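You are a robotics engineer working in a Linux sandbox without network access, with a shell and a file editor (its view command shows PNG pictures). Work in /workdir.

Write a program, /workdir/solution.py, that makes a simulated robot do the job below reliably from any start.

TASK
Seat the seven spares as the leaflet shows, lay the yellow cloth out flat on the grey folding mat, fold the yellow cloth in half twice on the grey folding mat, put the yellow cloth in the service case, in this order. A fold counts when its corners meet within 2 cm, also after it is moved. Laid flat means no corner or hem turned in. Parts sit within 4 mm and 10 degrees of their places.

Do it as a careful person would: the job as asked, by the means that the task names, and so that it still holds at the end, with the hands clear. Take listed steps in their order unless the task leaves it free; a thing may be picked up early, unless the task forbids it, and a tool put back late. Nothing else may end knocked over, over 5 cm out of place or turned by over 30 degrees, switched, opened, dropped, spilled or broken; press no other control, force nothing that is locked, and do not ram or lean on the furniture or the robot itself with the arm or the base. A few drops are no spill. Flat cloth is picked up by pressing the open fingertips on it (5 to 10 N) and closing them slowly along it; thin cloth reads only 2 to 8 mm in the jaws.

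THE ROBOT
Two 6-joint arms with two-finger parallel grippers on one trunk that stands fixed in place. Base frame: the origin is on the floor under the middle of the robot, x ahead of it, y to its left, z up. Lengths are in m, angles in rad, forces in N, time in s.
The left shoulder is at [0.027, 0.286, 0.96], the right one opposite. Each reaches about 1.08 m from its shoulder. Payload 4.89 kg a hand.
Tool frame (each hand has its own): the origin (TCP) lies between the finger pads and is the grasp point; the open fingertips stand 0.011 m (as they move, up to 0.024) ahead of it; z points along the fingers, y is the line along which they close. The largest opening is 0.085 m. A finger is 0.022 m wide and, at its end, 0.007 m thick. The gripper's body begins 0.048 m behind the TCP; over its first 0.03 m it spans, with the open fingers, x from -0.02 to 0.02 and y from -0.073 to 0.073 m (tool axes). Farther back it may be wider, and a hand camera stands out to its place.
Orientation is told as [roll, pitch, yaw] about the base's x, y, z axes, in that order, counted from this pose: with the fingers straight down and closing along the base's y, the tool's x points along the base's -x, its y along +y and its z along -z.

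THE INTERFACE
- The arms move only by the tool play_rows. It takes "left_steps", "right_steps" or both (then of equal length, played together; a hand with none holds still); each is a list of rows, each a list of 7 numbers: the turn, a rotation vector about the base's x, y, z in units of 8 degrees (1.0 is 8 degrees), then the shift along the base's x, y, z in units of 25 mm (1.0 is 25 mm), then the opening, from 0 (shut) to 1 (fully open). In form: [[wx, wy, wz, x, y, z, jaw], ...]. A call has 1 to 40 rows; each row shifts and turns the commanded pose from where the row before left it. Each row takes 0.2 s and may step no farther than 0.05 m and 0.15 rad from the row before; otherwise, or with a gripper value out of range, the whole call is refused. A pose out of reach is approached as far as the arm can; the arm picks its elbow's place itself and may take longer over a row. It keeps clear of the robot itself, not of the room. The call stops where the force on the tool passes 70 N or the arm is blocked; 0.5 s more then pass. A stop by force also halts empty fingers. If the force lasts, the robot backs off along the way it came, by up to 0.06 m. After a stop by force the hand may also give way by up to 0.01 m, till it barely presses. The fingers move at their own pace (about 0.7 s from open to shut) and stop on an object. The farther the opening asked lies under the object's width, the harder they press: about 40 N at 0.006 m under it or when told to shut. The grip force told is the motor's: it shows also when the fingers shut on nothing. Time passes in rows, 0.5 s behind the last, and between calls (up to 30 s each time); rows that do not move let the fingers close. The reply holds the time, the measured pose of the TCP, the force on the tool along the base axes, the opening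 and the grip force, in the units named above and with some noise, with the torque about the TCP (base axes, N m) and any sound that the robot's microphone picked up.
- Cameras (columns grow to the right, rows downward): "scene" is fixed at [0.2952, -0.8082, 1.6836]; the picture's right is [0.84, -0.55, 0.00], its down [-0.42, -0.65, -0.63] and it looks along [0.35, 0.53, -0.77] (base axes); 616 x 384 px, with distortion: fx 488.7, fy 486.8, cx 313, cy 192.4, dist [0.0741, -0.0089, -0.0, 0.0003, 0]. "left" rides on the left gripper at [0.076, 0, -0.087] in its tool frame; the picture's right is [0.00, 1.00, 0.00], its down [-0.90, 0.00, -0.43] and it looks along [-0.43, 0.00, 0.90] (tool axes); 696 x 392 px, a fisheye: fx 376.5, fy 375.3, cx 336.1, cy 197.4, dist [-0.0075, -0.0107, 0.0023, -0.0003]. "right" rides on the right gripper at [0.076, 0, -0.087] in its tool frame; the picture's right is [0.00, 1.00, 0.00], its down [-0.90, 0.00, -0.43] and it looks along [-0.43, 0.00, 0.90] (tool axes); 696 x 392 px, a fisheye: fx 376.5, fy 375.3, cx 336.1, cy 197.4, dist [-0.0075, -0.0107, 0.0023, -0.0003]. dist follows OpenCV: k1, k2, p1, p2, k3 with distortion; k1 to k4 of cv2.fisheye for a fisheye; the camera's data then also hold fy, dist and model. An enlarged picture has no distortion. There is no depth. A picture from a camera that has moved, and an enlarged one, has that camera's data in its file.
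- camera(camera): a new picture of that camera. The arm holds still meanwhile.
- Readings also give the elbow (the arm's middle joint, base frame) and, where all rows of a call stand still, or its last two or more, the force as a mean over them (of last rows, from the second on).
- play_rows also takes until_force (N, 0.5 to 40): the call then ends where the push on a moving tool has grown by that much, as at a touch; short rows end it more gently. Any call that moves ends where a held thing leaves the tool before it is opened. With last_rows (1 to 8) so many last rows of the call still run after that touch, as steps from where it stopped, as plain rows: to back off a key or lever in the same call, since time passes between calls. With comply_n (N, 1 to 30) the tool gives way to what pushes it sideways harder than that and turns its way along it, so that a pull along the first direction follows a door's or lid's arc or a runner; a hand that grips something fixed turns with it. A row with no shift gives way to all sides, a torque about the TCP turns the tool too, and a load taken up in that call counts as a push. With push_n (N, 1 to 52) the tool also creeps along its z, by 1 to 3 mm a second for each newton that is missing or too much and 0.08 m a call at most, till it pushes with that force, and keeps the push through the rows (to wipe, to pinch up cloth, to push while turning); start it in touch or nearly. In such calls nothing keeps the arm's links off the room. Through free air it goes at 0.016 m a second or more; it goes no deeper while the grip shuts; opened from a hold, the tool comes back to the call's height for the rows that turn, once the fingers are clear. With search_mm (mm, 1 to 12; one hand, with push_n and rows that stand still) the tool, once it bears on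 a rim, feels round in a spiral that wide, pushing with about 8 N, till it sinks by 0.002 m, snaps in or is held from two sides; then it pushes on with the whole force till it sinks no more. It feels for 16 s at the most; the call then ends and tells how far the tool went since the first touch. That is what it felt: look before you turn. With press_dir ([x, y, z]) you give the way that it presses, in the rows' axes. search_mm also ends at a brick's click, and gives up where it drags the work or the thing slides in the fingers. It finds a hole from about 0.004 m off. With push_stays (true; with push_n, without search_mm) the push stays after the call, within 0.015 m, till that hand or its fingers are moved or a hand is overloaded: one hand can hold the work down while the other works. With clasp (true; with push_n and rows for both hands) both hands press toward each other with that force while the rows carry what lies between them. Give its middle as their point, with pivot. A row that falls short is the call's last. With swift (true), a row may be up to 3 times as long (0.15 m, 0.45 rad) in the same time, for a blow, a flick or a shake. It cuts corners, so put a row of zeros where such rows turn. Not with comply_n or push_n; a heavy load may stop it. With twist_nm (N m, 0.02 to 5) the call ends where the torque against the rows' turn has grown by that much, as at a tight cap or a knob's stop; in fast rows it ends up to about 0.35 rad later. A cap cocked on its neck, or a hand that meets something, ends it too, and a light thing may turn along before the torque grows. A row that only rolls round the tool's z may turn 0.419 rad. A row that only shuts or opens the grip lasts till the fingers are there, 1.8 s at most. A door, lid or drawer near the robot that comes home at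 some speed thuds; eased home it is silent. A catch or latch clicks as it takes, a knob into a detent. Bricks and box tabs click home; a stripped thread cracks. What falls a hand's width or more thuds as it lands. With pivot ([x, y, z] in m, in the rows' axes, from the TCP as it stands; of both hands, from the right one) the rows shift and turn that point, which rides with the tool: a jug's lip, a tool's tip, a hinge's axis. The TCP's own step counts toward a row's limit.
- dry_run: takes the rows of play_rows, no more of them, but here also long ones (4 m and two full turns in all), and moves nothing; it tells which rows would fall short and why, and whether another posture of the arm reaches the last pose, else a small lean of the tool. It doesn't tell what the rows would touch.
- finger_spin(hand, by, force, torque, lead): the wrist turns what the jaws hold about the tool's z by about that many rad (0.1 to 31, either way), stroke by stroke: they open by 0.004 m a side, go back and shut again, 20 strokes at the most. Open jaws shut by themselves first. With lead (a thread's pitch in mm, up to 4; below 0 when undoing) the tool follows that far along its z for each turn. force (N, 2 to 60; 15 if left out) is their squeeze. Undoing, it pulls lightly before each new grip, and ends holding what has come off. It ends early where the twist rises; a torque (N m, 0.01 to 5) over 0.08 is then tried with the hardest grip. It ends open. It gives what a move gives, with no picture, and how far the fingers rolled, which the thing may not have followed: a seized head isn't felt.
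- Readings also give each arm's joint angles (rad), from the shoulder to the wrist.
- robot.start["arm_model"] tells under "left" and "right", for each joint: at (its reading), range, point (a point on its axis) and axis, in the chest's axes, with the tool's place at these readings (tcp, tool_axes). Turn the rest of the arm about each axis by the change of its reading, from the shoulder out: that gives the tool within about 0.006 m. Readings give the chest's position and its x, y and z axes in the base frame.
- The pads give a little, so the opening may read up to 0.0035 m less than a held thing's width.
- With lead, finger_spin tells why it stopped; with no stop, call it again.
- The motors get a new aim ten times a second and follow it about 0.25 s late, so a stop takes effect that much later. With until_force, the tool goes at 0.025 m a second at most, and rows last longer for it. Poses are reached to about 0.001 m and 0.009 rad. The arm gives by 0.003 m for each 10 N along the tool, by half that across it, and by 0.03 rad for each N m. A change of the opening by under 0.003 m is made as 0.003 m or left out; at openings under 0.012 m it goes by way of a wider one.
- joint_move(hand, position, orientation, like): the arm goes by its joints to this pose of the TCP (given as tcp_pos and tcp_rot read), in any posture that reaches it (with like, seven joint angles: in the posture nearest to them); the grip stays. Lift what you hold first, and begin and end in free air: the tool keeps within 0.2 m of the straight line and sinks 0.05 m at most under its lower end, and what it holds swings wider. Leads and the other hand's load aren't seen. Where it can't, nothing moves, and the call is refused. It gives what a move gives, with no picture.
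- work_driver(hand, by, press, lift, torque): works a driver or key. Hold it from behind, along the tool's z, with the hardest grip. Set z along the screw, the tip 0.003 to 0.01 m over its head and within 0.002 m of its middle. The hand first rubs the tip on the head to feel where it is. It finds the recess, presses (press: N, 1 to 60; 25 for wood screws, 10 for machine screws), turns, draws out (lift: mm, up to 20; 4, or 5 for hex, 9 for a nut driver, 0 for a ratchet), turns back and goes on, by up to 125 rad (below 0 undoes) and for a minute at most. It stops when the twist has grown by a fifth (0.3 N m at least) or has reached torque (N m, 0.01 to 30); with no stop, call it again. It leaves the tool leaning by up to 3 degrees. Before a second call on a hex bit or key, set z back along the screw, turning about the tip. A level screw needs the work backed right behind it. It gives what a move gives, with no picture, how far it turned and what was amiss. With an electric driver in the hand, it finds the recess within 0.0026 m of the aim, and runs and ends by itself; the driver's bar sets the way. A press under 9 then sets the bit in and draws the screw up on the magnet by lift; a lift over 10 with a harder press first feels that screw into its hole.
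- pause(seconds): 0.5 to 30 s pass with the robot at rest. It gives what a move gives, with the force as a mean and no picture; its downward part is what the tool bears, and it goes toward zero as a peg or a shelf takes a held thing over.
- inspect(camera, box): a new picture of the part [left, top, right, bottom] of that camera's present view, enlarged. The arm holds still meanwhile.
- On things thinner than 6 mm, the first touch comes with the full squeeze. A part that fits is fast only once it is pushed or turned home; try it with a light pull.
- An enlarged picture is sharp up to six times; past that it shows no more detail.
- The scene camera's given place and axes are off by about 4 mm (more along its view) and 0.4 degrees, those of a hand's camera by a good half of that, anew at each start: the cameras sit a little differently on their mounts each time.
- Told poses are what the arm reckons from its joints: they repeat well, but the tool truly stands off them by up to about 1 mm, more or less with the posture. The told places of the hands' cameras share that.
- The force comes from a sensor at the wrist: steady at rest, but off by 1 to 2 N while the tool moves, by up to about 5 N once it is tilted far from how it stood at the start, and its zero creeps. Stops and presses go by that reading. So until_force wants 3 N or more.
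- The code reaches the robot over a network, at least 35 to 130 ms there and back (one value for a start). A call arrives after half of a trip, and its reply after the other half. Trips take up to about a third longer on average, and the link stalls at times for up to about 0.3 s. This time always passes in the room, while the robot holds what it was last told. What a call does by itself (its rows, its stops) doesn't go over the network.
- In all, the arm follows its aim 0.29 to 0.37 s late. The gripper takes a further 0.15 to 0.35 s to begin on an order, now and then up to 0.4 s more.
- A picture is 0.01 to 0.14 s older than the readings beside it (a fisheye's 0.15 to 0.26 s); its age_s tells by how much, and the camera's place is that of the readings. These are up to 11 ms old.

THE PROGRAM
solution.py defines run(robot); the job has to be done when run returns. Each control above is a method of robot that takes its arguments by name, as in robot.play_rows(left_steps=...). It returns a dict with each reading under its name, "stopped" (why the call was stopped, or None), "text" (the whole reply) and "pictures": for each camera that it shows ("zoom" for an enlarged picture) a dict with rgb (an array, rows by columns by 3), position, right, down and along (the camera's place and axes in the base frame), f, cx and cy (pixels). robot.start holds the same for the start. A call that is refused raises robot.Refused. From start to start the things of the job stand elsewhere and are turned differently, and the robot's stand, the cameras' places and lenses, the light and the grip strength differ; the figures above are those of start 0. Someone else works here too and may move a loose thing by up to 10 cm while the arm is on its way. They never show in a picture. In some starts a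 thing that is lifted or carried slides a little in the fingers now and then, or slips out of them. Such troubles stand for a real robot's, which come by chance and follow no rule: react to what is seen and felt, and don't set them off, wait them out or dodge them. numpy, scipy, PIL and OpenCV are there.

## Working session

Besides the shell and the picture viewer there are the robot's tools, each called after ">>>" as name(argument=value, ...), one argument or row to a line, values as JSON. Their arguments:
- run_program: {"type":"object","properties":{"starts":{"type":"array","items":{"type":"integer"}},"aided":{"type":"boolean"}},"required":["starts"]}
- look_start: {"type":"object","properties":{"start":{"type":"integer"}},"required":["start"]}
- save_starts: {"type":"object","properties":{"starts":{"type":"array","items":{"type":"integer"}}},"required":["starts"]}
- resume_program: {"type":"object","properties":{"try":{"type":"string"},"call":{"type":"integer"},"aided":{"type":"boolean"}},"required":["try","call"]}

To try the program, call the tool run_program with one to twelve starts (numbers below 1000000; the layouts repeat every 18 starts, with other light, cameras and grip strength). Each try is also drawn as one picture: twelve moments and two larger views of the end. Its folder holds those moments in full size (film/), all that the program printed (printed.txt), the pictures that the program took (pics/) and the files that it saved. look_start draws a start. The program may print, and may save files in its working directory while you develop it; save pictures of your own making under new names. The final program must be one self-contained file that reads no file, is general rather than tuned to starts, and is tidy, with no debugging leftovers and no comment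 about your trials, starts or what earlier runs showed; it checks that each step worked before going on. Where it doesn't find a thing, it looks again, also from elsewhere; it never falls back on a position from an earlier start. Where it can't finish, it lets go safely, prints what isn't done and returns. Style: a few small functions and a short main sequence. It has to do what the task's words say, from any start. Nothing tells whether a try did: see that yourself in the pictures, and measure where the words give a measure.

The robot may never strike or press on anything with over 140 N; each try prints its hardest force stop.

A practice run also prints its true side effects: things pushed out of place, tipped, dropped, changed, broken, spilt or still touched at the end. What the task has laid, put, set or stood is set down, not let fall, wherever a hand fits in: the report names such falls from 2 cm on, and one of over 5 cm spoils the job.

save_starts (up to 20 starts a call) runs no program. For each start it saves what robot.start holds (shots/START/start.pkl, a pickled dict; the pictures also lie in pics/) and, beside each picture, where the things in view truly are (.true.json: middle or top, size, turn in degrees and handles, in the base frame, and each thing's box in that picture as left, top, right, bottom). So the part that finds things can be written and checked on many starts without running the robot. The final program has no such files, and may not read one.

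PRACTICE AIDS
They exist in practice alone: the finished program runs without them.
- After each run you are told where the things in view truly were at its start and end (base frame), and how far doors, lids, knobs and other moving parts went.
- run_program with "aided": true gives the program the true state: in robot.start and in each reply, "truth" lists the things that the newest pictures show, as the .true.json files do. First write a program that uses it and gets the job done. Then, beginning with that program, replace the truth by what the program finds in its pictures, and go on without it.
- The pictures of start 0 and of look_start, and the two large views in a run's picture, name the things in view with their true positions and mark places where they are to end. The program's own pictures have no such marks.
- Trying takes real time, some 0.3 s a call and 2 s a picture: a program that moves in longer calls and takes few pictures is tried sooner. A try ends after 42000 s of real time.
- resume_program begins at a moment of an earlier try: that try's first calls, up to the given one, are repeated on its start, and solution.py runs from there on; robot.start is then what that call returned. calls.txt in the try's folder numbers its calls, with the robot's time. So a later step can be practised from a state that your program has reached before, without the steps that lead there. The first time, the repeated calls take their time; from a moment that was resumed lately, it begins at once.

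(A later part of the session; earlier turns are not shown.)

```bash
cd /workdir && cat src/e_flat.py
```

```text
# ---------------------------------------------------------------- handling the cloth

BITE = 0.037
CAP = [1500]  #D


def cloth_place(scene):
    """Where the flat cloth's middle is to be: on the mat, a little toward where both arms reach best."""
    far_off = not reaches('left', np.r_[scene.mat[:2] + [0.1, 0], TABLE + 0.06], 0)
    return scene.mat[:2] + ([-0.024, 0.02] if far_off else [np.clip(0.3 * (0.6 - scene.mat[0]), -0.012, 0.012), 0])


def far_yaws(scene):
    """The hands' yaws at the far hem. Where the right one must lean, its camera is turned away from the case."""
    return dict(left=-90, right=90 if reaches('right', np.r_[cloth_place(scene) + [0.12, -0.085], TABLE + 0.05], 90, 6) else -90)


def finger_goal(hand, inside, z, opening, slant, tip, yaw, pitch=0):
    """The goal with the outer fingertip inside a tip of the cloth, the lower one z over the mat and the hand slanted outward.
    The slant gives way to the trunk and to the arm's reach."""
    side = np.sign(along(yaw + 90) @ tip.out)
    out = side * along(yaw + 90)
    if (slant * out)[0] < -5:
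        slant = np.clip(slant, *np.array([-1, 1]) * np.interp(tip.at[0] - inside * out[0], [0.37, 0.47], [18, 45]))
    toward = np.sign(along(yaw) @ (tip.at - ARM_ROOT[hand][:2]))
    slants = np.linspace(slant, np.clip(slant, -10, 10), 20)
    for pitch, slant in [(pitch, less) for less in slants] + [(pitch + toward * more, slants[-1]) for more in range(51)]:
        frame = axes(yaw, pitch, -side * slant)
        middle = tip.at - out * (inside + opening / 2 * np.cos(np.radians(slant)))
        rise = z + (opening / 2 + 0.007) * abs(frame[2, 1]) + 0.008 * abs(frame[2, 0])
        point = np.r_[middle, MAT_TOP + rise] - frame[:, 2] * tip_ahead(opening)
        if reaches(hand, point + [0, 0, 0.025], yaw, pitch, -side * slant):
            break
    return dict(p=point, yaw=yaw, tilt=(pitch, -side * slant), w=opening)


def fingers(grips, inside, z, opening=0, slant=0, **leg):
    """A leg of finger goals for grips, which give each hand its tip, its yaw and perhaps a pitch."""
    return {**{hand: finger_goal(hand, inside, z, opening, slant, *grip) for hand, grip in grips.items()}, **leg}


def each(hands, n=None, **goal):
    return {**dict.fromkeys(hands, goal), 'n': n} if n else dict.fromkeys(hands, goal)


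def has_cloth(arms, *hands):
    return all(arms.jaw[hand] == 0 and arms.width(hand) > 0.0009 for hand in hands)


def hand_yaw(hand, tip, usual, scene):
    """The yaw that closes the fingers most nearly across a tip, near the usual one, and what it costs in awkwardness."""
    points = obstacles(scene)

    def cost(yaw):
        pitch = abs(lean(hand, np.r_[tip.at, MAT_TOP + 0.05], yaw, level=True)[0])
        room = clearance(tip.at - 0.015 * tip.out, yaw, 0.042, MAT_TOP, scene)
        camera = norm(points - [*tip.at - 0.076 * along(yaw), TABLE + 0.11 - 0.0015 * pitch]).min()
        return (abs(wrap(yaw - 90 - heading(tip.out), 180)) / 30 + max(0, abs(yaw - usual) - 75) / 30 + max(0, pitch - 20) / 5
                + 9 * (room < 0.003 or camera < 0.035 or tip.at[0] < scene.brink + 0.015))

    yaws = -35 * SIDE[hand] + wrap(heading(tip.out) + np.arange(0, 360, 15) + 35 * SIDE[hand])
    return min((cost(yaw), yaw) for yaw in yaws if abs(yaw + 35 * SIDE[hand]) < 145)[::-1]


def hover(arms, goals):
    """Bring hands from wherever they are to 5 cm over their goals; tells whether they got there."""
    far = {hand: norm((arms.pos(hand) - goal['p'])[:2]) > 0.06 for hand, goal in goals.items()}
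    rise = {hand: dict(by=[0, 0, max(0, TABLE + 0.06 + 0.1 * far[hand] - arms.pos(hand)[2])]) for hand in goals}
    high = [{hand: dict(goals[hand], by=[0, 0, 0.14]) for hand in goals if far[hand]}] * any(far.values())
    return arms.move(rise, *high, {hand: dict(goal, by=[0, 0, 0.05]) for hand, goal in goals.items()})


def close_along(arms, hands, *legs):
    """Press the fingertips on the cloth and shut them along it by way of the legs; shut them anew on a pleat that gave way."""
    arms.move(each(hands, 4), *legs, each(hands, w=0), push_n=7)
    if arms.reading['stopped']:
        arms.move(each(hands, w=0), push_n=7)
    for _ in range(3):
        loose = [hand for hand in hands if arms.width(hand) > 0.004 and arms.reading[hand + '_finger_force'] < 12]
        arms.say('tighten', *loose)  #D
        if loose:
            arms.move({hand: dict(w=arms.width(hand) + 0.003) for hand in loose}, each(loose, w=0), each(loose, 2), push_n=7)


def pinch(arms, grips, bite=BITE, thick=0.0012):
    """Pinch the cloth at its edge: one finger presses on it while the other, down on the mat, ploughs the edge up against that one."""
    def jaws(opening, z=0.003, **leg):
        slant = min(17, np.degrees(thick / (opening + 0.007)))
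        return fingers(empty, bite - opening, z, opening, slant, **leg)

    wide = bite + 0.002 + thick
    for _ in range(3):
        empty = {hand: grip for hand, grip in grips.items() if not has_cloth(arms, hand)}
        if not hover(arms, jaws(wide)):
            return False
        empty = {hand: (edge_near(arms, hand, tip), yaw) for hand, (tip, yaw) in empty.items()}
        if any(tip is None for tip, _ in empty.values()):
            return False
        arms.move(jaws(wide, 0.03))
        arms.move(jaws(wide, 0.009, step=0.005), jaws(wide, step=0.0021), until_force=8)
        if any(arms.pos(hand)[2] > goal['p'][2] + 0.012 for hand, goal in jaws(wide).items()):
            log('   LANDED HIGH')  #D
            arms.move(each(empty, 2, by=[0, 0, 0.04]))
            return False
        close_along(arms, empty, *[jaws(opening, n=2) for opening in np.linspace(wide, 0.015, 4)[1:]])
        arms.say('shut', *empty)  #D
        arms.move(each(empty, 2, by=[0, 0, 0.02 if thick < 0.002 else 0.01]))
        arms.say('pinch', *empty)  #D
        if has_cloth(arms, *grips):
            return True
    return False


def gather(arms, grips):
    """Pinch up a ridge of cloth across each tip; tells whether all hands hold one.
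    The fingertips come down toward the hems, to sweep a curled one outward."""
    def at(back, z, **leg):
        moved = {hand: (tip._replace(at=tip.at + back * unit(middle - tip.at)), *rest) for hand, (tip, *rest) in empty.items()}
        return fingers(moved, -0.021, z, 0.042, **leg)

    middle = np.mean([tip.at for tip, *_ in grips.values()], 0)
    for _ in range(3):
        empty = {hand: grip for hand, grip in grips.items() if not has_cloth(arms, hand)}
        if not hover(arms, at(0, 0.004)):
            return False
        arms.move(at(0.015, 0.022, step=0.015), at(0.015, 0.012, n=2), at(0.003, 0.005, n=4), at(0, 0.004, n=1), until_force=15)
        close_along(arms, empty, each(empty, 7, w=0.014))
        arms.move(each(empty, 3, by=[0, 0, 0.02]))
        arms.say('gathered', *empty)  #D
        if has_cloth(arms, *grips):
            return True
    return False


def release(arms):
    """Lower whatever holds the cloth to the table, open it and lift it clear."""
    for hand in HANDS:
        if arms.jaw[hand] == 0:
            if has_cloth(arms, hand) and arms.pos(hand)[2] > TABLE + 0.05:
                arms.go(hand, dict(p=[*arms.pos(hand)[:2], TABLE + 0.04]), step=0.005, until_force=4)
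            arms.go(hand, dict(w=0.04), dict(by=[0, 0, 0.06]))


def visit(arms, scene, tips):
    """For each tip that can be got at, a grip of the nearer hand, with the other one out of its way."""
    for tip in sorted(tips, key=lambda tip: (tip.at[1] > scene.mat[1] - 0.05, heading(tip.out))):
        hand = 'left' if tip.at[1] > scene.mat[1] - 0.05 else 'right'
        yaw, cost = hand_yaw(hand, tip._replace(at=tip.at + 0.01 * tip.out), arms.angles(hand)[0], scene)
        log('   visit', hand, tip.at, round(heading(tip.out)), round(tip.flaw * 1000), round(yaw), round(cost, 1))  #D
        if cost < 6:
            stand_by(arms, HANDS[hand == 'left'], scene)
            yield {hand: (tip, yaw)}, tip.flaw


def iron(arms, grip, depth):
    """Pin the cloth with one finger, skim outward with the other and press it down on what is turned up."""
    def spread(opening, z=0.002, skim=0.004, **leg):
        return fingers(grip, pin - opening, z, opening, -np.degrees(skim / (opening + 0.007)), **leg)

    pin = np.clip(depth + 0.04, 0.06, 0.09)
    if hover(arms, spread(0.016)):
        arms.move(spread(0.016, 0.015, step=0.02), spread(0.016, n=3))
        strokes = [spread(opening, n=3) for opening in np.linspace(0.016, pin - 0.012, 5)[1:]]
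        arms.move(each(grip, 3), *strokes, each(grip, 2), spread(pin - 0.012, skim=0, n=4), each(grip, 3), push_n=6)
        arms.move(each(grip, 3, by=[0, 0, 0.05]))


def uncurl(arms, grip, height, pile=0):
    """Bend a raised corner the other way: press its tip down and push it back a little, so that the cloth behind it arches.
    The inner finger stands higher by the pile of further layers under it."""
    def at(more, z, opening=0.026, **leg):
        return fingers(grip, inside + more, z + pile / 2, opening, np.degrees(pile / (opening + 0.007)), **leg)

    inside, push = 0.004 - 0.6 * height, np.clip(height, 0.007, 0.012)
    if hover(arms, at(0.02, 0)):
        arms.move(at(0.02, 0.02, n=2), at(0.016, 0.012, n=2), at(0.002, 0.005, n=4), at(0, 0.004, n=1))
        arms.move(each(grip, 4), at(push, 0.003, 0.026 - push, n=4), each(grip, 4), push_n=6)
        arms.move(each(grip, 3, by=[0, 0, 0.05]))


# ---------------------------------------------------------------- laying the cloth flat

def trail(arms, scene, hand):
    """Let the cloth hang from one hand and draw it out along the mat; tells whether it is still held."""
    def at(y, z):
        return dict(p=[scene.mat[0] - 0.03, scene.mat[1] + y, z], yaw=0)

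    here = arms.pos(hand)
    arms.go(hand, dict(p=[*(here[:2] + at(-0.12, 0)['p'][:2]) / 2, TABLE + 0.36]), at(-0.17, TABLE + 0.43), step=0.04)
    if has_cloth(arms, hand):
        arms.go(hand, at(-0.05, TABLE + 0.36), at(0.22, TABLE + 0.08), at(0.28, TABLE + 0.035), step=0.035)
    arms.say('trailed', hand)  #D
    return has_cloth(arms, hand)


def pluck(arms, scene, cloth):
    """Where no corner can be got at, pinch the cloth up farther inside, lift it clear and draw it out along the mat."""
    def room(at):
        return min(clearance(at, 0, 0.042, MAT_TOP, scene), cv2.pointPolygonTest(np.float32(cloth.outline), tuple(at), True))

    at = max((cloth.outline[::15] + cloth.outline.mean(0)) / 2, key=room)
    hand = 'left' if at[1] > scene.mat[1] - 0.1 else 'right'
    stand_by(arms, HANDS[hand == 'left'], scene)
    log('   pluck', hand, at, room(at))  #D
    if room(at) > 0.003 and gather(arms, {hand: (Tip(at, along(90)), 0)}):
        arms.go(hand, dict(by=[0, 0, 0.2]), step=0.02)
        trail(arms, scene, hand)
    release(arms)


def lay(arms, scene, by_corners):
    """Spread the cloth between both hands, let it hang before the table, draw it over the edge onto the mat and let go."""
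    start, span = (arms.pos('left') + arms.pos('right'))[:2] / 2, (arms.pos('left') - arms.pos('right'))[:2]
    yaws = dict(left=-90, right=90) if by_corners else far_yaws(scene)
    width, turn = norm(span), wrap(heading(span) - 90)
    edge, (x, y) = scene.brink, cloth_place(scene)

    def both(x, z, y=y, skew=0):
        return {hand: dict(p=[*[x, y] + side * along(90 + skew) * width / 2, TABLE + z], yaw=yaws[hand]) for hand, side in SIDE.items()}

    legs = []
    for part in 0.25, 0.5, 0.75, 1:
        at = start + part * ([edge + 0.1, y] - start)
        legs.append(both(at[0], min(0.34, 0.06 + 0.4 * part), at[1], (1 - part) * turn))
        for hand in HANDS:
            legs[-1][hand]['yaw'] += (1 - part) * (arms.angles(hand)[0] - yaws[hand])
    arms.move(*legs, step=0.04)
    log('   span before %.3f' % width)  #D
    width = max(width, 0.3) if by_corners else width + 0.015
    arms.move(both(edge + 0.1, 0.34), step=0.005, until_force=3)
    arms.say('taut', *HANDS)  #D
    width = arms.pos('left')[1] - arms.pos('right')[1] - 0.005
    log('   span %.3f' % width)  #D
    if has_cloth(arms, *HANDS):
        arms.move(both(edge - 0.04, 0.33), both(edge - 0.04, 0.14))
        arms.move(both(edge + 0.05, 0.08 if by_corners else 0.1), step=0.04)
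    if by_corners:
        end, short = x + CLOTH / 2 - np.clip((CLOTH - width) / 2, 0.012, 0.035), both(x + 0.035, 0.05)
        yaws = dict(left=-45, right=45)
        arms.move(dict(short, step=0.035), both(end, 0.04), step=0.02)
    else:
        hems = {hand: (Tip(np.array([x + CLOTH / 2, y + side * width / 2]), along(0)), yaws[hand]) for hand, side in SIDE.items()}
        arms.move(fingers(hems, 0.1, 0.08, step=0.03), fingers(hems, BITE, 0.05, step=0.015))
        arms.move(each(HANDS, w=OPEN), each(HANDS, 3), each(HANDS, 3, by=[0.02, 0, 0.02]))
    arms.say('laid', *HANDS)  #D


def overhang(scene):
    """How far a hem is to stand out over the table's edge; less where the trunk leaves no room to slant the hands."""
    return P.hang if scene.brink > 0.35 else P.hang17


def hem_grip(left, right):
    """Each hand's y and pitch on the near hem: the wrists keep apart, and away from the left shoulder."""
    splay, away = np.clip(200 * (0.2 - left + right), 0, 25), np.clip(150 * (left - 0.12), 0, 15)
    return dict(left=(left, splay - away), right=(right, splay + away))


def on_hem(grip, x, z, slant, opening=0, shift=0, **leg):
    """A leg with both hands closing along x and slanted toward the robot, the nearer fingertips at x and z over the table."""
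    cos, sin = along(slant)
    for hand, (y, pitch) in grip.items():
        yaw, roll = -90 * SIDE[hand], slant * SIDE[hand]
        tip = [x, y + shift, TABLE + z] + opening / 2 * np.array([cos, 0, sin]) - 0.011 * abs(along(pitch)[1]) * np.array([sin, 0, -cos])
        leg[hand] = dict(p=tip - tip_ahead(opening) * axes(yaw, pitch, roll)[:, 2], yaw=yaw, tilt=(pitch, roll), w=opening)
    return leg


def least_slant(grip, x, shift, wanted):
    """The slant nearest to the wanted one with which both hands reach x."""
    return next((slant for slant in range(wanted, 50) if all(reaches(hand, goal['p'], goal['yaw'], *goal['tilt'])
                                                             for hand, goal in on_hem(grip, x, 0.04, slant, 0, shift).items())), 50)


def take_faces(arms, scene, grip, thickest=0.02):
    """Scoop up the hem that overhangs the table's edge and grip it by its faces, which does not crease it.
    Gives the hands' slant, or None if they do not both hold it."""
    def at(x, z, opening=0.06, **leg):
        return on_hem(grip, scene.brink + x, max(z, 0.004 - opening * along(slant)[1] + 0.002 * (slant > 20)), slant, opening, **leg)

    hang = overhang(scene)
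    hover(arms, on_hem(grip, scene.brink, 0.03, 0, 0.06))
    for slant in range(P.steep, 0, -5):
        if arms.can(at(-hang - 0.025, 0.03), at(-hang - 0.025, -0.024)):
            break
    arms.move(at(-hang - 0.025, 0.03), at(-hang - 0.025, -0.024), step=0.025)
    arms.move(at(-0.012, -0.024), step=0.012, until_force=8)
    arms.move(at(-0.01, -0.009, 0.035, n=4), each(HANDS, 2), at(0.014 - hang, 0.001, 0.014, n=5), at(0.017 - hang, 0.0065, 0.004, n=1),
              each(HANDS, w=0), each(HANDS, 2))
    arms.say('faces%d' % slant, *HANDS)  #D
    if SNAP and thickest < 0.01: [snap(arms, h, np.r_[scene.brink, grip[h][0], 0.75], 0.05, 'faces') for h in HANDS]  #D
    if has_cloth(arms, *HANDS) and max(map(arms.width, HANDS)) < thickest:
        return slant
    arms.move(at(-0.01, -0.009, 0.035, n=4), each(HANDS, 3), at(-hang - 0.025, -0.024), at(-hang - 0.025, 0.05), step=0.02)
    return None


def slide_out(arms, scene, hems, hang):
    """Press on the cloth just inside two places of its hem and push them out over the table's edge; gives them as then seen."""
    span, middle = hems['left'].at - hems['right'].at, (hems['left'].at + hems['right'].at) / 2
    goal = np.array([scene.brink - hang, np.clip(middle[1], scene.mat[1] - 0.01, scene.mat[1] + 0.03)])
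    pitches = hem_grip(goal[1] + norm(span) / 2, goal[1] - norm(span) / 2)

    def grips(part):
        pose = np.r_[middle + part * (goal - middle), (1 - part) * (heading(span) - 90)]
        return {hand: (Tip(placed([0, side * norm(span) / 2], pose), along(pose[2] + 180)), pose[2] - 90 * side, pitches[hand][1])
                for hand, side in SIDE.items()}

    if not hover(arms, fingers(grips(0), 0.025, 0.004, 0.016)):
        return None
    arms.move(fingers(grips(0), 0.025, 0.015, 0.016, step=0.02), fingers(grips(0), 0.025, 0.004, 0.016, n=3))
    arms.move(each(HANDS, 4), *[fingers(grips(part), 0.025, 0.004, 0.016, step=0.015) for part in (1 / 3, 2 / 3, 1)], each(HANDS, 2), push_n=5)
    arms.say('slid', *HANDS)  #D
    arms.move(each(HANDS, 3, by=[0, 0, 0.06]))
    seen = {hand: edge_near(arms, hand, tip, lowest=True) for hand, (tip, *_) in grips(1).items()}
    log('   overhang', [tip and round((scene.brink - tip.at[0]) * 1000) for tip in seen.values()], [[round((scene.brink - c[0]) * 1000), round((c[2] - 0.741) * 1000)] for t in arms.thing('yellow cloth') for c in t['own_corners'] if c[0] < scene.brink + 0.05])  #D
    return seen if all(seen.values()) else None


def turn_over(arms, scene, hems):
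    """Take the near hem by its faces, let the cloth hang before the table and draw it onto the mat, other side up."""
    edge, hang, (x, y) = scene.brink, overhang(scene), cloth_place(scene)
    for goal in hang + 0.002, hang, hang - 0.004, hang - 0.008:
        hems = slide_out(arms, scene, hems, goal)
        if not hems:
            return False
        grip = hem_grip(hems['left'].at[1], hems['right'].at[1])
        slant = all(-0.011 < edge - tip.at[0] - hang < 0.008 for tip in hems.values()) and take_faces(arms, scene, grip)
        if slant:
            break
    else:
        return False

    def at(x, z, slant=0, **leg):
        return on_hem(grip, x, z, slant, shift=shift, **leg)

    shift, end = y - (grip['left'][0] + grip['right'][0]) / 2, x + CLOTH / 2 - 0.012
    arms.move(on_hem(grip, edge + 0.03, 0.1, slant, step=0.02), at(edge + 0.08, 0.2, slant / 2), at(edge + 0.08, 0.3), step=0.035)
    arms.say('hung', *HANDS)  #D
    if has_cloth(arms, *HANDS):
        arms.move(at(edge - 0.04, 0.29), at(edge - 0.04, 0.12), at(edge + 0.05, 0.08), step=0.04)
    slant = least_slant(grip, end, shift, P.lay)
    arms.move(at(end - 0.06, 0.06, slant, step=0.03), at(end, 0.018, slant), step=0.015)
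    arms.say('laid', *HANDS)  #D
    arms.move(each(HANDS, w=0.06), each(HANDS, 3), each(HANDS, 3, by=[0, 0, 0.04]))
    return True


def near_hem(cloth):
    """A place for each hand on a straight hem that faces the robot; None if there is no such hem.
    It is close to a corner that lies open, and leaves one that is turned in free to fall out."""
    ends = []
    for a, b in permutations(cloth.tips, 2):
        span, hem = a.at - b.at, np.roll(cloth.outline, -a.index, 0)[:(b.index - a.index) % len(cloth.outline)]
        bow = abs(cross(hem - b.at, unit(span))).max()
        if 0.24 < norm(span) < 0.29 and abs(wrap(heading(span) - 90)) < 40 and bow < 0.018 and a.flaw + b.flaw < 5:
            ends.append((a.flaw + b.flaw + bow / 0.008, a.at, b.at))
    if cloth.area > 0.85:
        ends = [(0, *corners_of(cloth)[[3, 0]])]
    if not ends:
        return None
    _, left, right = min(ends, key=lambda end: end[0])
    inside = [P.corner if any(tip.flaw < 2 and norm(tip.at - end) < 0.012 for tip in cloth.tips) else 0.04 for end in (left, right)]
    return dict(left=hem_at(left, right, inside[0] / norm(left - right)), right=hem_at(left, right, 1 - inside[1] / norm(left - right)))


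def hem_pair(hems, scene):
    """Grips to pinch the hem at these places, or None if the hands cannot get there."""
    turn = heading(hems['left'].at - hems['right'].at) - 90
    fits = {hand: hand_yaw(hand, tip, far_yaws(scene)[hand] + turn, scene) for hand, tip in hems.items()}
    return {hand: (tip, fits[hand][0]) for hand, tip in hems.items()} if max(cost for _, cost in fits.values()) < 3 else None


def best_pair(cloth, scene, failed):
    """Grips at the two tips most like neighbouring corners, or None."""
    pairs = []
    for a, b in permutations(cloth.tips, 2):
        span = a.at - b.at
        if 0.18 < norm(span) < 0.3 and abs(wrap(heading(span) - 80)) < 90:
            beyond = cross(span, cloth.outline.mean(0) - b.at) < 0
            first, second = (a, b) if beyond else (b, a)
            hem = np.roll(cloth.outline, -first.index, 0)[:(second.index - first.index) % len(cloth.outline)]
            cost = a.flaw + b.flaw + max(0, abs(norm(span) - CLOTH) - 0.005) / 0.015 + abs(wrap(heading(span) - 90)) / 60
            cost += abs(cross(hem - b.at, unit(span))).max() / 0.015 + 4 * (tries_at(a.at, failed) + tries_at(b.at, failed))
            pairs.append((cost + (not beyond), len(pairs), dict(left=a, right=b), heading(span)))
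    for cost, _, tips, way in sorted(pairs)[:4]:
        fits = {hand: hand_yaw(hand, tip, way - 180 * (hand == 'left'), scene) for hand, tip in tips.items()}
        log('   pair %.1f' % cost, tips['left'].at, tips['right'].at, fits)  #D
        if max(cost for _, cost in fits.values()) < 3:
            return {hand: (tip, fits[hand][0]) for hand, tip in tips.items()}
    return None


def best_corner(cloth, scene, last, failed):
    """A grip for one hand at the likeliest corner, far from the last grip if there was one, or None."""
    grips = []
    for tip in cloth.tips:
        hand = 'left' if tip.at[1] > scene.mat[1] - 0.2 and norm(tip.at - ARM_ROOT['left'][:2]) < norm(tip.at - ARM_ROOT['right'][:2]) + 0.15 else 'right'
        yaw, cost = hand_yaw(hand, tip, 0, scene)
        if cost < 8:
            cost += tip.flaw - sum(norm(tip.at - place) for place in last) / 0.02 + 9 * tries_at(tip.at, failed)
            grips.append((cost, len(grips), {hand: (tip, yaw)}))
    log('   corner', grips and min(grips))  #D
    return min(grips)[2] if grips else None


def neighbour(arms, scene):
    """With the cloth trailing from a corner in the left hand, a grip for the right at the next corner or the hem near it, or None."""
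    held = arms.pos('left')[:2]
    cloth = see_cloth(arms, scene, held - [0, 0.2], 'right')
    if cloth is None or norm(cloth.outline - held).max() < 0.3:
        return None
    reach = norm(cloth.outline - held)
    axis, ring = unit(cloth.outline[reach.argmax()] - held), np.flatnonzero(abs(reach - 0.26) < 0.02)
    widest = ring[abs(cross(cloth.outline[ring] - held, axis)).argmax()]
    hem = hem_at(*cloth.outline.take([widest - 8, widest + 8], 0, mode='wrap'), 0.5)._replace(flaw=1.5)
    tip = min([hem] + [tip for tip in cloth.tips if 0.21 < norm(tip.at - held) < 0.28], key=lambda tip: tip.flaw)
    yaw, cost = hand_yaw('right', tip, heading(held - tip.at), scene)
    log('   neighbour', tip, yaw, cost)  #D
    return {'right': (tip, yaw)} if cost < 4 else None


def in_place(cloth, scene):
    """Whether the cloth lies about square on the mat and within its edges."""
    corners = local(corners_of(cloth), scene.mat)
    return abs(corners).max() < 0.176 and abs(wrap(heading(corners[1] - corners[0]))) < 10


def lies_flat(cloth, scene):
    whole = abs(sides_of(corners_of(cloth)) - CLOTH - 0.003).max() < 0.011
    return whole and in_place(cloth, scene) and clean_corners(cloth) and not flaws(cloth, 0.018)


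def smooth(arms, scene, cloth):
    """Iron out what is turned in on the open cloth and flatten its raised corners; gives the cloth as it then lies."""
    turned_in = flaws(cloth, 0.012, seams(cloth))
    if 0 < len(turned_in) <= 8:
        for job in visit(arms, scene, turned_in):
            iron(arms, *job)
        cloth = find_cloth(arms, scene, cloth_place(scene))
    for _ in range(2):
        raised = [tip for tip in corner_tips(arms, scene, cloth) if tip.flaw > P.raised]
        if not raised:
            break
        for job in visit(arms, scene, raised):
            uncurl(arms, *job)
        cloth = find_cloth(arms, scene, cloth_place(scene))
    return cloth


def flatten(arms, scene, at):
    """Lay the cloth out flat on the mat: take it up by ever better corners until it is open, then smooth both its sides."""
    last, failed, areas, turns = [], [], [0], 0
    for _ in range(60):
        if arms.reading['clock'] > CAP[0]: break  #D
        cloth = find_cloth(arms, scene, at)
        at = cloth_place(scene)
        if turns and cloth.area > 0.86 and in_place(cloth, scene):
            cloth = smooth(arms, scene, cloth)
            log('SMOOTH', turns, arms.n, round(arms.reading['clock'])); truth_gaps(arms)  #D
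            if turns >= P.turns and lies_flat(cloth, scene):
                return cloth
        gaining = cloth.area > 0.55 and (len(areas) < 3 or cloth.area > min(0.9 + 0.2 * (len(areas) > 7), max(areas[:-1]) + 0.04))
        hems = gaining and len(failed) < 2 and near_hem(cloth)
        if hems and scene.brink > P.brink and not failed:
            if turn_over(arms, scene, hems):
                last, areas, turns = [], areas + [cloth.area], turns + 1
            else:
                failed.append(hems['left'].at)
            continue
        hem = hems and cloth.area > 0.85 and hem_pair(hems, scene)
        grips = hem or gaining and best_pair(cloth, scene, failed) or best_corner(cloth, scene, last, failed)
        if not grips or floor_at(cloth.outline.mean(0), scene) > MAT_TOP:
            pluck(arms, scene, cloth)
            last, failed, areas, turns = [], [], [0], 0
            continue
        if len(grips) == 1:
            stand_by(arms, HANDS['left' in grips], scene)
        if not pinch(arms, grips):
            failed += [tip.at for hand, (tip, _) in grips.items() if not has_cloth(arms, hand)]
            release(arms)
            stand_by(arms, 'left', scene)
            scene.case = find_case(arms, scene.filled, scene.case)
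        elif len(grips) == 2:
            lay(arms, scene, not hem)
            last, failed, areas, turns = [], [], areas + [cloth.area], P.turns if hem else 0
        else:
            last, failed, areas, turns = [arms.pos(hand)[:2] for hand in grips if trail(arms, scene, hand)], [], [0], 0
            grips = has_cloth(arms, 'left') and neighbour(arms, scene)
            if grips and pinch(arms, grips):
                lay(arms, scene, True)
                last = []
        release(arms)
    raise Unfinished('the cloth could not be laid flat')
```

```bash
cd /workdir && cat src/d_see.py && cat src/x_s.py && cat src/m_h3.py
```

```text
# ---------------------------------------------------------------- seeing the cloth

CLOTH, CLOTH_TOP = 0.273, MAT_TOP + 0.002
SIDE = {'left': 1, 'right': -1}
Tip = namedtuple('Tip', 'at out flaw index', defaults=(0, 0))
Cloth = namedtuple('Cloth', 'outline area tips pic')


def cross(a, b):
    return a[..., 0] * b[..., 1] - a[..., 1] * b[..., 0]


def fit_line(points):
    """A point on the best line, its direction from the first point to the last, and the largest miss."""
    middle = points.mean(0)
    way = np.linalg.svd(points - middle, full_matrices=False)[2][0]
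    return middle, way * np.sign(way @ (points[-1] - points[0])), abs(cross(points - middle, way)).max()


def meet(a, b):
    return a[0] + a[1] * cross(b[0] - a[0], b[1]) / (cross(a[1], b[1]) + 1e-9)


def tips_of(outline):
    """The outline's sharp turns; the flaw tells how unlike a true corner each one looks."""
    before, after = outline - np.roll(outline, 12, 0), np.roll(outline, -12, 0) - outline
    turn = np.arctan2(cross(before, after), (before * after).sum(1))
    tips = []
    for i in np.flatnonzero((turn > 0.6) & (turn == maximum_filter1d(turn, 25, mode='wrap'))):
        a, b = (fit_line(outline.take(i + way * np.arange(4, 24), 0, mode='wrap')) for way in (-1, 1))
        angle = np.degrees(np.arccos(np.clip(a[1] @ b[1], -1, 1)))
        flaw = max(0, (angle - 98) / 10, (75 - angle) / 40) + norm(meet(a, b) - outline[i]) / 0.004 + max(a[2], b[2]) / 0.003
        tips.append(Tip(outline[i], -unit(a[1] + b[1]), min(flaw, 9), i))
    return tips


def trace(pic, mid, half, scene, px=0.0006):
    """The largest yellow patch near mid, with its outline anticlockwise in 1 mm steps; None if there is none."""
    places = grid(mid, half, px)
    mask = (paint(blur(sample(pic, places, CLOTH_TOP), 1), 'yellow') > 0.5) & ~off_limits(places, scene)
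    _, patches = cv2.connectedComponents(cv2.morphologyEx(np.uint8(mask), cv2.MORPH_CLOSE, np.ones((5, 5))))
    sizes = np.bincount(patches[mask], minlength=1)
    if sizes.max() * px ** 2 < 0.005:
        return None
    border = cv2.findContours(np.uint8(patches == sizes.argmax()), cv2.RETR_EXTERNAL, cv2.CHAIN_APPROX_NONE)[0][0][:, 0]
    points = gaussian_filter1d(places[border[:, 1], border[:, 0]], 1, axis=0, mode='wrap')
    area = cross(points, np.roll(points, -1, 0)).sum() / 2
    points = points[::int(np.sign(area))]
    way = np.r_[0, norm(np.diff(points, axis=0)).cumsum()]
    outline = np.c_[tuple(np.interp(np.arange(0, way[-1], 0.001), way, part) for part in points.T)]
    return Cloth(outline, abs(area) / CLOTH ** 2, tips_of(outline), pic)


def stand_by(arms, hand, scene):
    """Take an empty hand out of the other's way."""
    here, spot = arms.pos(hand), np.r_[np.maximum(scene.mat[:2] + [-0.15, SIDE[hand] * 0.38], [0.42, -1]), TABLE + 0.26]
    if norm(here - spot) > 0.02:
        arms.go(hand, dict(p=[*here[:2], max(here[2], TABLE + 0.2)]), dict(p=spot, yaw=0))


def see_cloth(arms, scene, at, hand='left', radius=0.24):
    """The cloth from above, the view centred on it; None if it is not near at."""
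    for _ in range(3):
        arms.jaw[hand] = OPEN
        cloth = trace(arms.view(hand, np.r_[at[:2], CLOTH_TOP], radius, 0.16 + radius, back=0.33 * radius), at, radius + 0.04, scene)
        if cloth is None:
            return None
        middle = (cloth.outline.min(0) + cloth.outline.max(0)) / 2
        pixels = project(cloth.pic, np.c_[cloth.outline, np.full(len(cloth.outline), CLOTH_TOP)])
        if pixels.min() > 8 and (pixels < np.subtract(cloth.pic['rgb'].shape[1::-1], 8)).all() and norm(middle - at[:2]) < 0.09:
            break
        at = middle
    draw(arms, cloth, middle, hand)  #D
    return cloth


def find_cloth(arms, scene, at):
    """The cloth near at or anywhere else on the table."""
    places = [at, *placed([[0, 0.28], [0, 0], [0.15, 0.3], [0, -0.3], [0, -0.6], [0, 0.55]], scene.mat)]
    for place in places:
        hand = 'left' if place[1] > scene.mat[1] - 0.2 else 'right'
        stand_by(arms, HANDS[hand == 'left'], scene)
        cloth = see_cloth(arms, scene, place, hand)
        if cloth:
            return cloth
    raise Unfinished('the cloth was not found')


def corners_of(cloth):
    """Where the cloth's four sides would meet: near right, far right, far left, near left."""
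    centre, _, turn = cv2.minAreaRect(np.float32(cloth.outline))
    sides = []
    for way in wrap(turn, 90) + np.array([180, -90, 0, 90]):
        out, across = local(cloth.outline, np.r_[centre, way]).T
        on_side = np.flatnonzero((out > 0) & (abs(across) < 0.7 * abs(across).max()))
        sides.append(fit_line(cloth.outline[on_side]))
    return np.array([meet(a, b) for a, b in zip(sides, sides[1:] + sides[:1])])


def hem_at(a, b, part):
    """A place on the side from corner a to the next corner b."""
    return Tip(a + part * (b - a), turned(unit(b - a), -90))


def seams(cloth, px=0.0006):
    """Places inside the outline where an edge that lies on top shows as a line."""
    places = grid(cloth.outline.mean(0), 0.18, px)
    inside = cv2.fillPoly(np.zeros(places.shape[:2], np.uint8), [np.int32((cloth.outline - places[0, 0])[:, ::-1] / px)], 1)
    depth = cv2.distanceTransform(inside, cv2.DIST_L2, 3) * px
    shade, core = np.log(np.nan_to_num(sample(cloth.pic, places, CLOTH_TOP)[..., :2].mean(-1)) + 10), np.float32(depth > 0.003)
    shade, lines = core * (shade - blur(core * shade, 8) / (blur(core, 8) + 1e-6)), 0
    for turn in range(0, 180, 15):
        u, v = np.moveaxis(turned(np.dstack(np.mgrid[-20:21, -20:21]), turn), -1, 0)
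        bell = np.exp(-(u / 10) ** 2 - (v / 1.7) ** 2)
        step, ridge = v * bell, (v ** 2 - np.average(v ** 2, weights=bell)) * bell
        lines = np.maximum(lines, np.hypot(*[cv2.filter2D(shade, -1, kernel / abs(kernel).sum()) for kernel in (step, ridge)]))
    return places[(depth > 0.006) & (lines > max(0.012, 3.5 * np.median(lines[depth > 0.006])))]


def flaws(cloth, limit, marks=()):
    """The corners and hems that are turned in, by the outline and marks inside it; each flaw tells how far in it reaches."""
    corners, points = corners_of(cloth), np.vstack([cloth.outline, *marks])
    outs = turned(unit(np.roll(corners, -1, 0) - corners), -90)
    depths = ((corners - points[:, None]) * outs).sum(-1)
    size = depths.min(1) * (1 + (np.arange(len(points)) < len(cloth.outline))) * (depths.min(1) < 0.06)
    found = []
    while size.max() > limit:
        k = size.argmax()
        sides = depths[k] < depths[k].min() + 0.025
        found.append(Tip(points[k] + depths[k, sides] @ outs[sides], unit(outs[sides].sum(0)), size[k] * np.sqrt(sides.sum())))
        size[norm(points - points[k]) < 0.05] = 0
    log('   flaws', [(t.at.round(3).tolist(), round(heading(t.out)), round(t.flaw * 1000)) for t in found], 'sides', sides_of(corners).round(4), 'diag', norm(corners[:2] - corners[2:]).round(3))  #D
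    return found


def sides_of(corners):
    return norm(corners - np.roll(corners, -1, 0))


def clean_corners(cloth):
    """Whether the outline comes to one sharp tip at each of the four corners."""
    return all(any(tip.flaw < 3 and norm(tip.at - corner) < 0.011 for tip in cloth.tips) for corner in corners_of(cloth))


def raised_tip(views, out):
    """The tip that stands out farthest that way in two views of the cloth; its flaw is its height, from the parallax."""
    seen = np.array([view.outline[view.outline @ out > (view.outline @ out).max() - 0.0012].mean(0) for view in views])
    eyes = np.array([view.pic['position'] for view in views])
    slopes = (seen - eyes[:, :2]) / (eyes[:, 2:] - CLOTH_TOP)
    height = (seen[0] - seen[1]) @ unit(slopes[0] - slopes[1]) / norm(slopes[0] - slopes[1])
    return Tip(seen[0] - height * slopes[0], out, height)


def corner_tips(arms, scene, cloth):
    """The tips of the open cloth's corners, each with its height."""
    middle = cloth.outline.mean(0)
    other = trace(arms.view('left', np.r_[middle, CLOTH_TOP], 0.24, 0.36, -90, back=0.1), middle, 0.28, scene)
    if other: pickle.dump((cloth.pic, other.pic, arms.thing('yellow cloth')), open('st_%03d.pkl' % arms.n, 'wb'))  #D
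    tips = [raised_tip((cloth, other), out) for out in unit(corners_of(cloth) - middle)] if other else []
    for C in [np.array(t['own_corners']) for t in arms.thing('yellow cloth')]: log('   heights', [(round(t.flaw * 1000), round((C[norm(C[:, :2] - t.at).argmin(), 2] - 0.743) * 1000), round(norm(C[:, :2] - t.at).min() * 1000)) for t in tips])  #D
    return tips


def edge_near(arms, hand, tip, lowest=False):
    """The edge of the cloth's top layer at a tip, or of whichever stands out farthest, from close by; None if there is none."""
    pic, pose = arms.look(hand, np.r_[tip.at, CLOTH_TOP], 0.04), np.r_[tip.at, heading(tip.out)]
    steps = np.dstack(np.mgrid[-0.03:0.02:0.0004, -0.013:0.013:0.0004])
    image = np.nan_to_num(blur(sample(pic, placed(steps, pose), CLOTH_TOP), 1))
    yellow = paint(image, 'yellow') > 0.5
    yellow &= lowest | (image[..., 0] > 0.45 * np.percentile(yellow * image[..., 0], 97))
    covered = yellow.sum(1) > 3
    ends = [end for end in np.flatnonzero(covered[:-1] & ~covered[1:]) if covered[max(0, end - 9):end].sum() == 9]
    log('   edge', hand, (steps[ends, 0, 0] * 1000).round(1))  #D
    if not ends:
        return None
    last = slice(ends[0] - 9, ends[0])
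    edge = (steps[ends[-1], 0, 0], 0) if lowest else (steps[ends[0], 0, 0], steps[last][yellow[last]][:, 1].mean())
    return tip._replace(at=placed(edge, pose))


def draw(arms, cloth, mid, tag):  #D
    im = np.nan_to_num(sample(cloth.pic, grid(mid, 0.21, 0.0006), CLOTH_TOP)).astype(np.uint8)[..., ::-1].copy()  #D
    cr = lambda p: tuple(int(v) for v in ((np.asarray(p)[:2] - mid[:2]) / 0.0006 + 350)[::-1])  #D
    for t in cloth.tips: cv2.circle(im, cr(t.at), 9, (255, 0, 0), 2); cv2.putText(im, '%.1f' % t.flaw, cr(t.at + 0.02 * t.out - [-0.005, 0.015]), 0, 1, (255, 255, 255), 3)  #D
    tr = (arms.thing('yellow cloth') or [None])[0]  #D
    for c in tr['own_corners'] if tr else []: cv2.circle(im, cr(c), 7, (0, 0, 255), -1); cv2.putText(im, '%d' % round((c[2] - 0.743) * 1000), cr(np.add(c, [0.008, 0.005, 0])), 0, 0.9, (0, 0, 255), 2)  #D
    cv2.imwrite('sv_%03d_%s.jpg' % (arms.n, tag), im); pickle.dump((cloth.pic, tr, mid), open('sv_%03d_%s.pkl' % (arms.n, tag), 'wb'))  #D
    log('   cloth', arms.n, tag, 'area %.2f' % cloth.area, tr and tr['lies_open'], tr and tr['own_corners'])  #D


def stow_edge(arms, scene, cloth):
    stand_by(arms, 'left', scene)
    corners = corners_of(cloth)
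    if P.where == 'hem':
        tip = hem_at(corners[0], corners[1], P.part)
        grip = {'right': (tip, heading(tip.out) + 90 + P.flip)}
        goal = {'right': (Tip(placed([-0.059 + (P.part - 0.5) * 0.135, -P.fin], scene.case), along(scene.case[2] - 90)), scene.case[2] + P.flip)}
    elif P.where == 'crease':
        tip = hem_at(corners[3], corners[2], P.part); tip = tip._replace(out=-tip.out)
        grip = {'right': (tip, heading(tip.out) - 90)}
        goal = {'right': (Tip(placed([-0.059 + (P.part - 0.5) * 0.135, P.fin], scene.case), along(scene.case[2] + 90)), scene.case[2])}
    else:
        out = unit(corners[1] - corners[3])
        tip = Tip(cloth.outline[(cloth.outline @ out).argmax()], out)
        grip = {'right': (tip, heading(out) + 90)}
        goal = {'right': (Tip(placed([-0.059 + P.fin, -P.fin], scene.case), along(scene.case[2] - 45)), scene.case[2] + 45)}
    if pinch(arms, grip, P.bite, P.thick):
        snap(arms, 'right', np.r_[tip.at, 0.765], 0.06, 'held'); truth_gaps(arms); sideview(arms, np.r_[cloth.outline.mean(0), 0.76], 'held', 0.1)
        for inside, z in P.up:
            arms.move(fingers(grip, inside, z), step=0.015)
        arms.say('hung', 'right'); sideview(arms, arms.pos('right') - [0, 0, 0.06], 'hung', 0.13); truth_gaps(arms)
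        for inside, z, slant in P.lay_path:
            arms.move(fingers(goal, inside, z, 0, slant), step=0.012)
        arms.say('lay', 'right'); sideview(arms, np.r_[placed([-0.059, 0], scene.case), 0.76], 'lay', 0.12); truth_gaps(arms)
        arms.move(each(goal, w=0.04), each(goal, 4), each(goal, 6, by=[*0.005 * goal['right'][0].out, 0.06]))


def stow_nose(arms, scene, cloth):
    stand_by(arms, 'left', scene)
    scene.case = find_case(arms, scene.filled, scene.case)
    near_right, _, _, near_left = corners_of(cloth)
    nose, bite = hem_at(near_left, near_right, P.part), P.bite
    start, end = heading(-nose.out), scene.case[2] + 90
    middle, lane = nose.at - 0.07 * nose.out, placed([-0.059, 0.2], scene.case)

    def at(centre, way):
        return {'right': (Tip(centre - 0.07 * along(way), -along(way)), way - 90)}

    def curve(part):
        turn = start + part * (end - start)
        return at(middle + (lane - middle) * [np.sin(part * np.pi / 2), 1 - np.cos(part * np.pi / 2)], turn)

    goal = at(placed([-0.059, P.fin], scene.case), end)
    if pinch(arms, curve(0), bite, 0.005):
        def show():
            arms.say('stow', 'right')
            if SNAP: sideview(arms, arms.pos('right') + [0.02, 0.03, -0.03], 'lay', 0.12); truth_gaps(arms)
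        show()
        arms.move(*[fingers(curve(part), bite - 0.01, P.z0 + part * (0.035 - P.z0)) for part in np.linspace(0, 1, 7)], each(goal, 2), step=0.012); show()
        arms.move(fingers(goal, 0.16, 0.04), fingers(goal, bite - 0.007, 0.035), fingers(goal, bite, 0.014), each(goal, 2), step=0.012); show()
        arms.move(fingers(goal, bite - 0.02, 0.014, 0.04, n=4), each(goal, 4), each(goal, 6, by=[0, 0, 0.06]))


def press_corner(arms, scene, cloth):
    tip = open_corner(arms, scene, cloth)
    log('   tip', tip, corners_of(cloth)[1])
    out = along(heading(tip.out) + P.turn)
    grip = {'right': (Tip(tip.at, out), heading(out) + 90)}

    def at(more, z, opening=P.open, **leg):
        return fingers(grip, P.inside + more, z + P.pile, opening, P.slant, **leg)

    if hover(arms, at(0.02, 0)):
        arms.move(at(0.02, 0.02, n=2), at(0.016, 0.012, n=2), at(0.002, 0.005, n=4), at(0, 0.002, n=1))
        arms.move(each(grip, 4), push_n=P.push_n); arms.say('pressed', 'right'); snap(arms, 'right', np.r_[tip.at, 0.75], 0.05, 'on'); truth_gaps(arms)
        arms.move(each(grip, 2), at(P.push, 0.002, P.open - P.push, n=4), each(grip, 4), push_n=P.push_n)
        arms.say('arched', 'right'); snap(arms, 'right', np.r_[tip.at, 0.75], 0.05, 'arch'); truth_gaps(arms)
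        arms.move(each(grip, 3, by=[0, 0, 0.05]))


def run(robot):
    try:
        vars(P).update(vars(variant()))
        globals()['SNAP'] = P.snap
        arms, scene = resumed(robot, STATE[P.s])
        stand_by(arms, 'left', scene)
        cloth = find_cloth(arms, scene, placed([-0.059, 0], scene.case)); truth_gaps(arms)
        press_corner(arms, scene, cloth)
        cloth = find_cloth(arms, scene, placed([-0.059, 0], scene.case)); truth_gaps(arms)
        open_corner(arms, scene, cloth)
        sideview(arms, np.r_[placed([-0.03, -0.04], scene.case), 0.75], 'case', 0.07)
    except Exception:
        import traceback; log(traceback.format_exc()); print('BUG')
```

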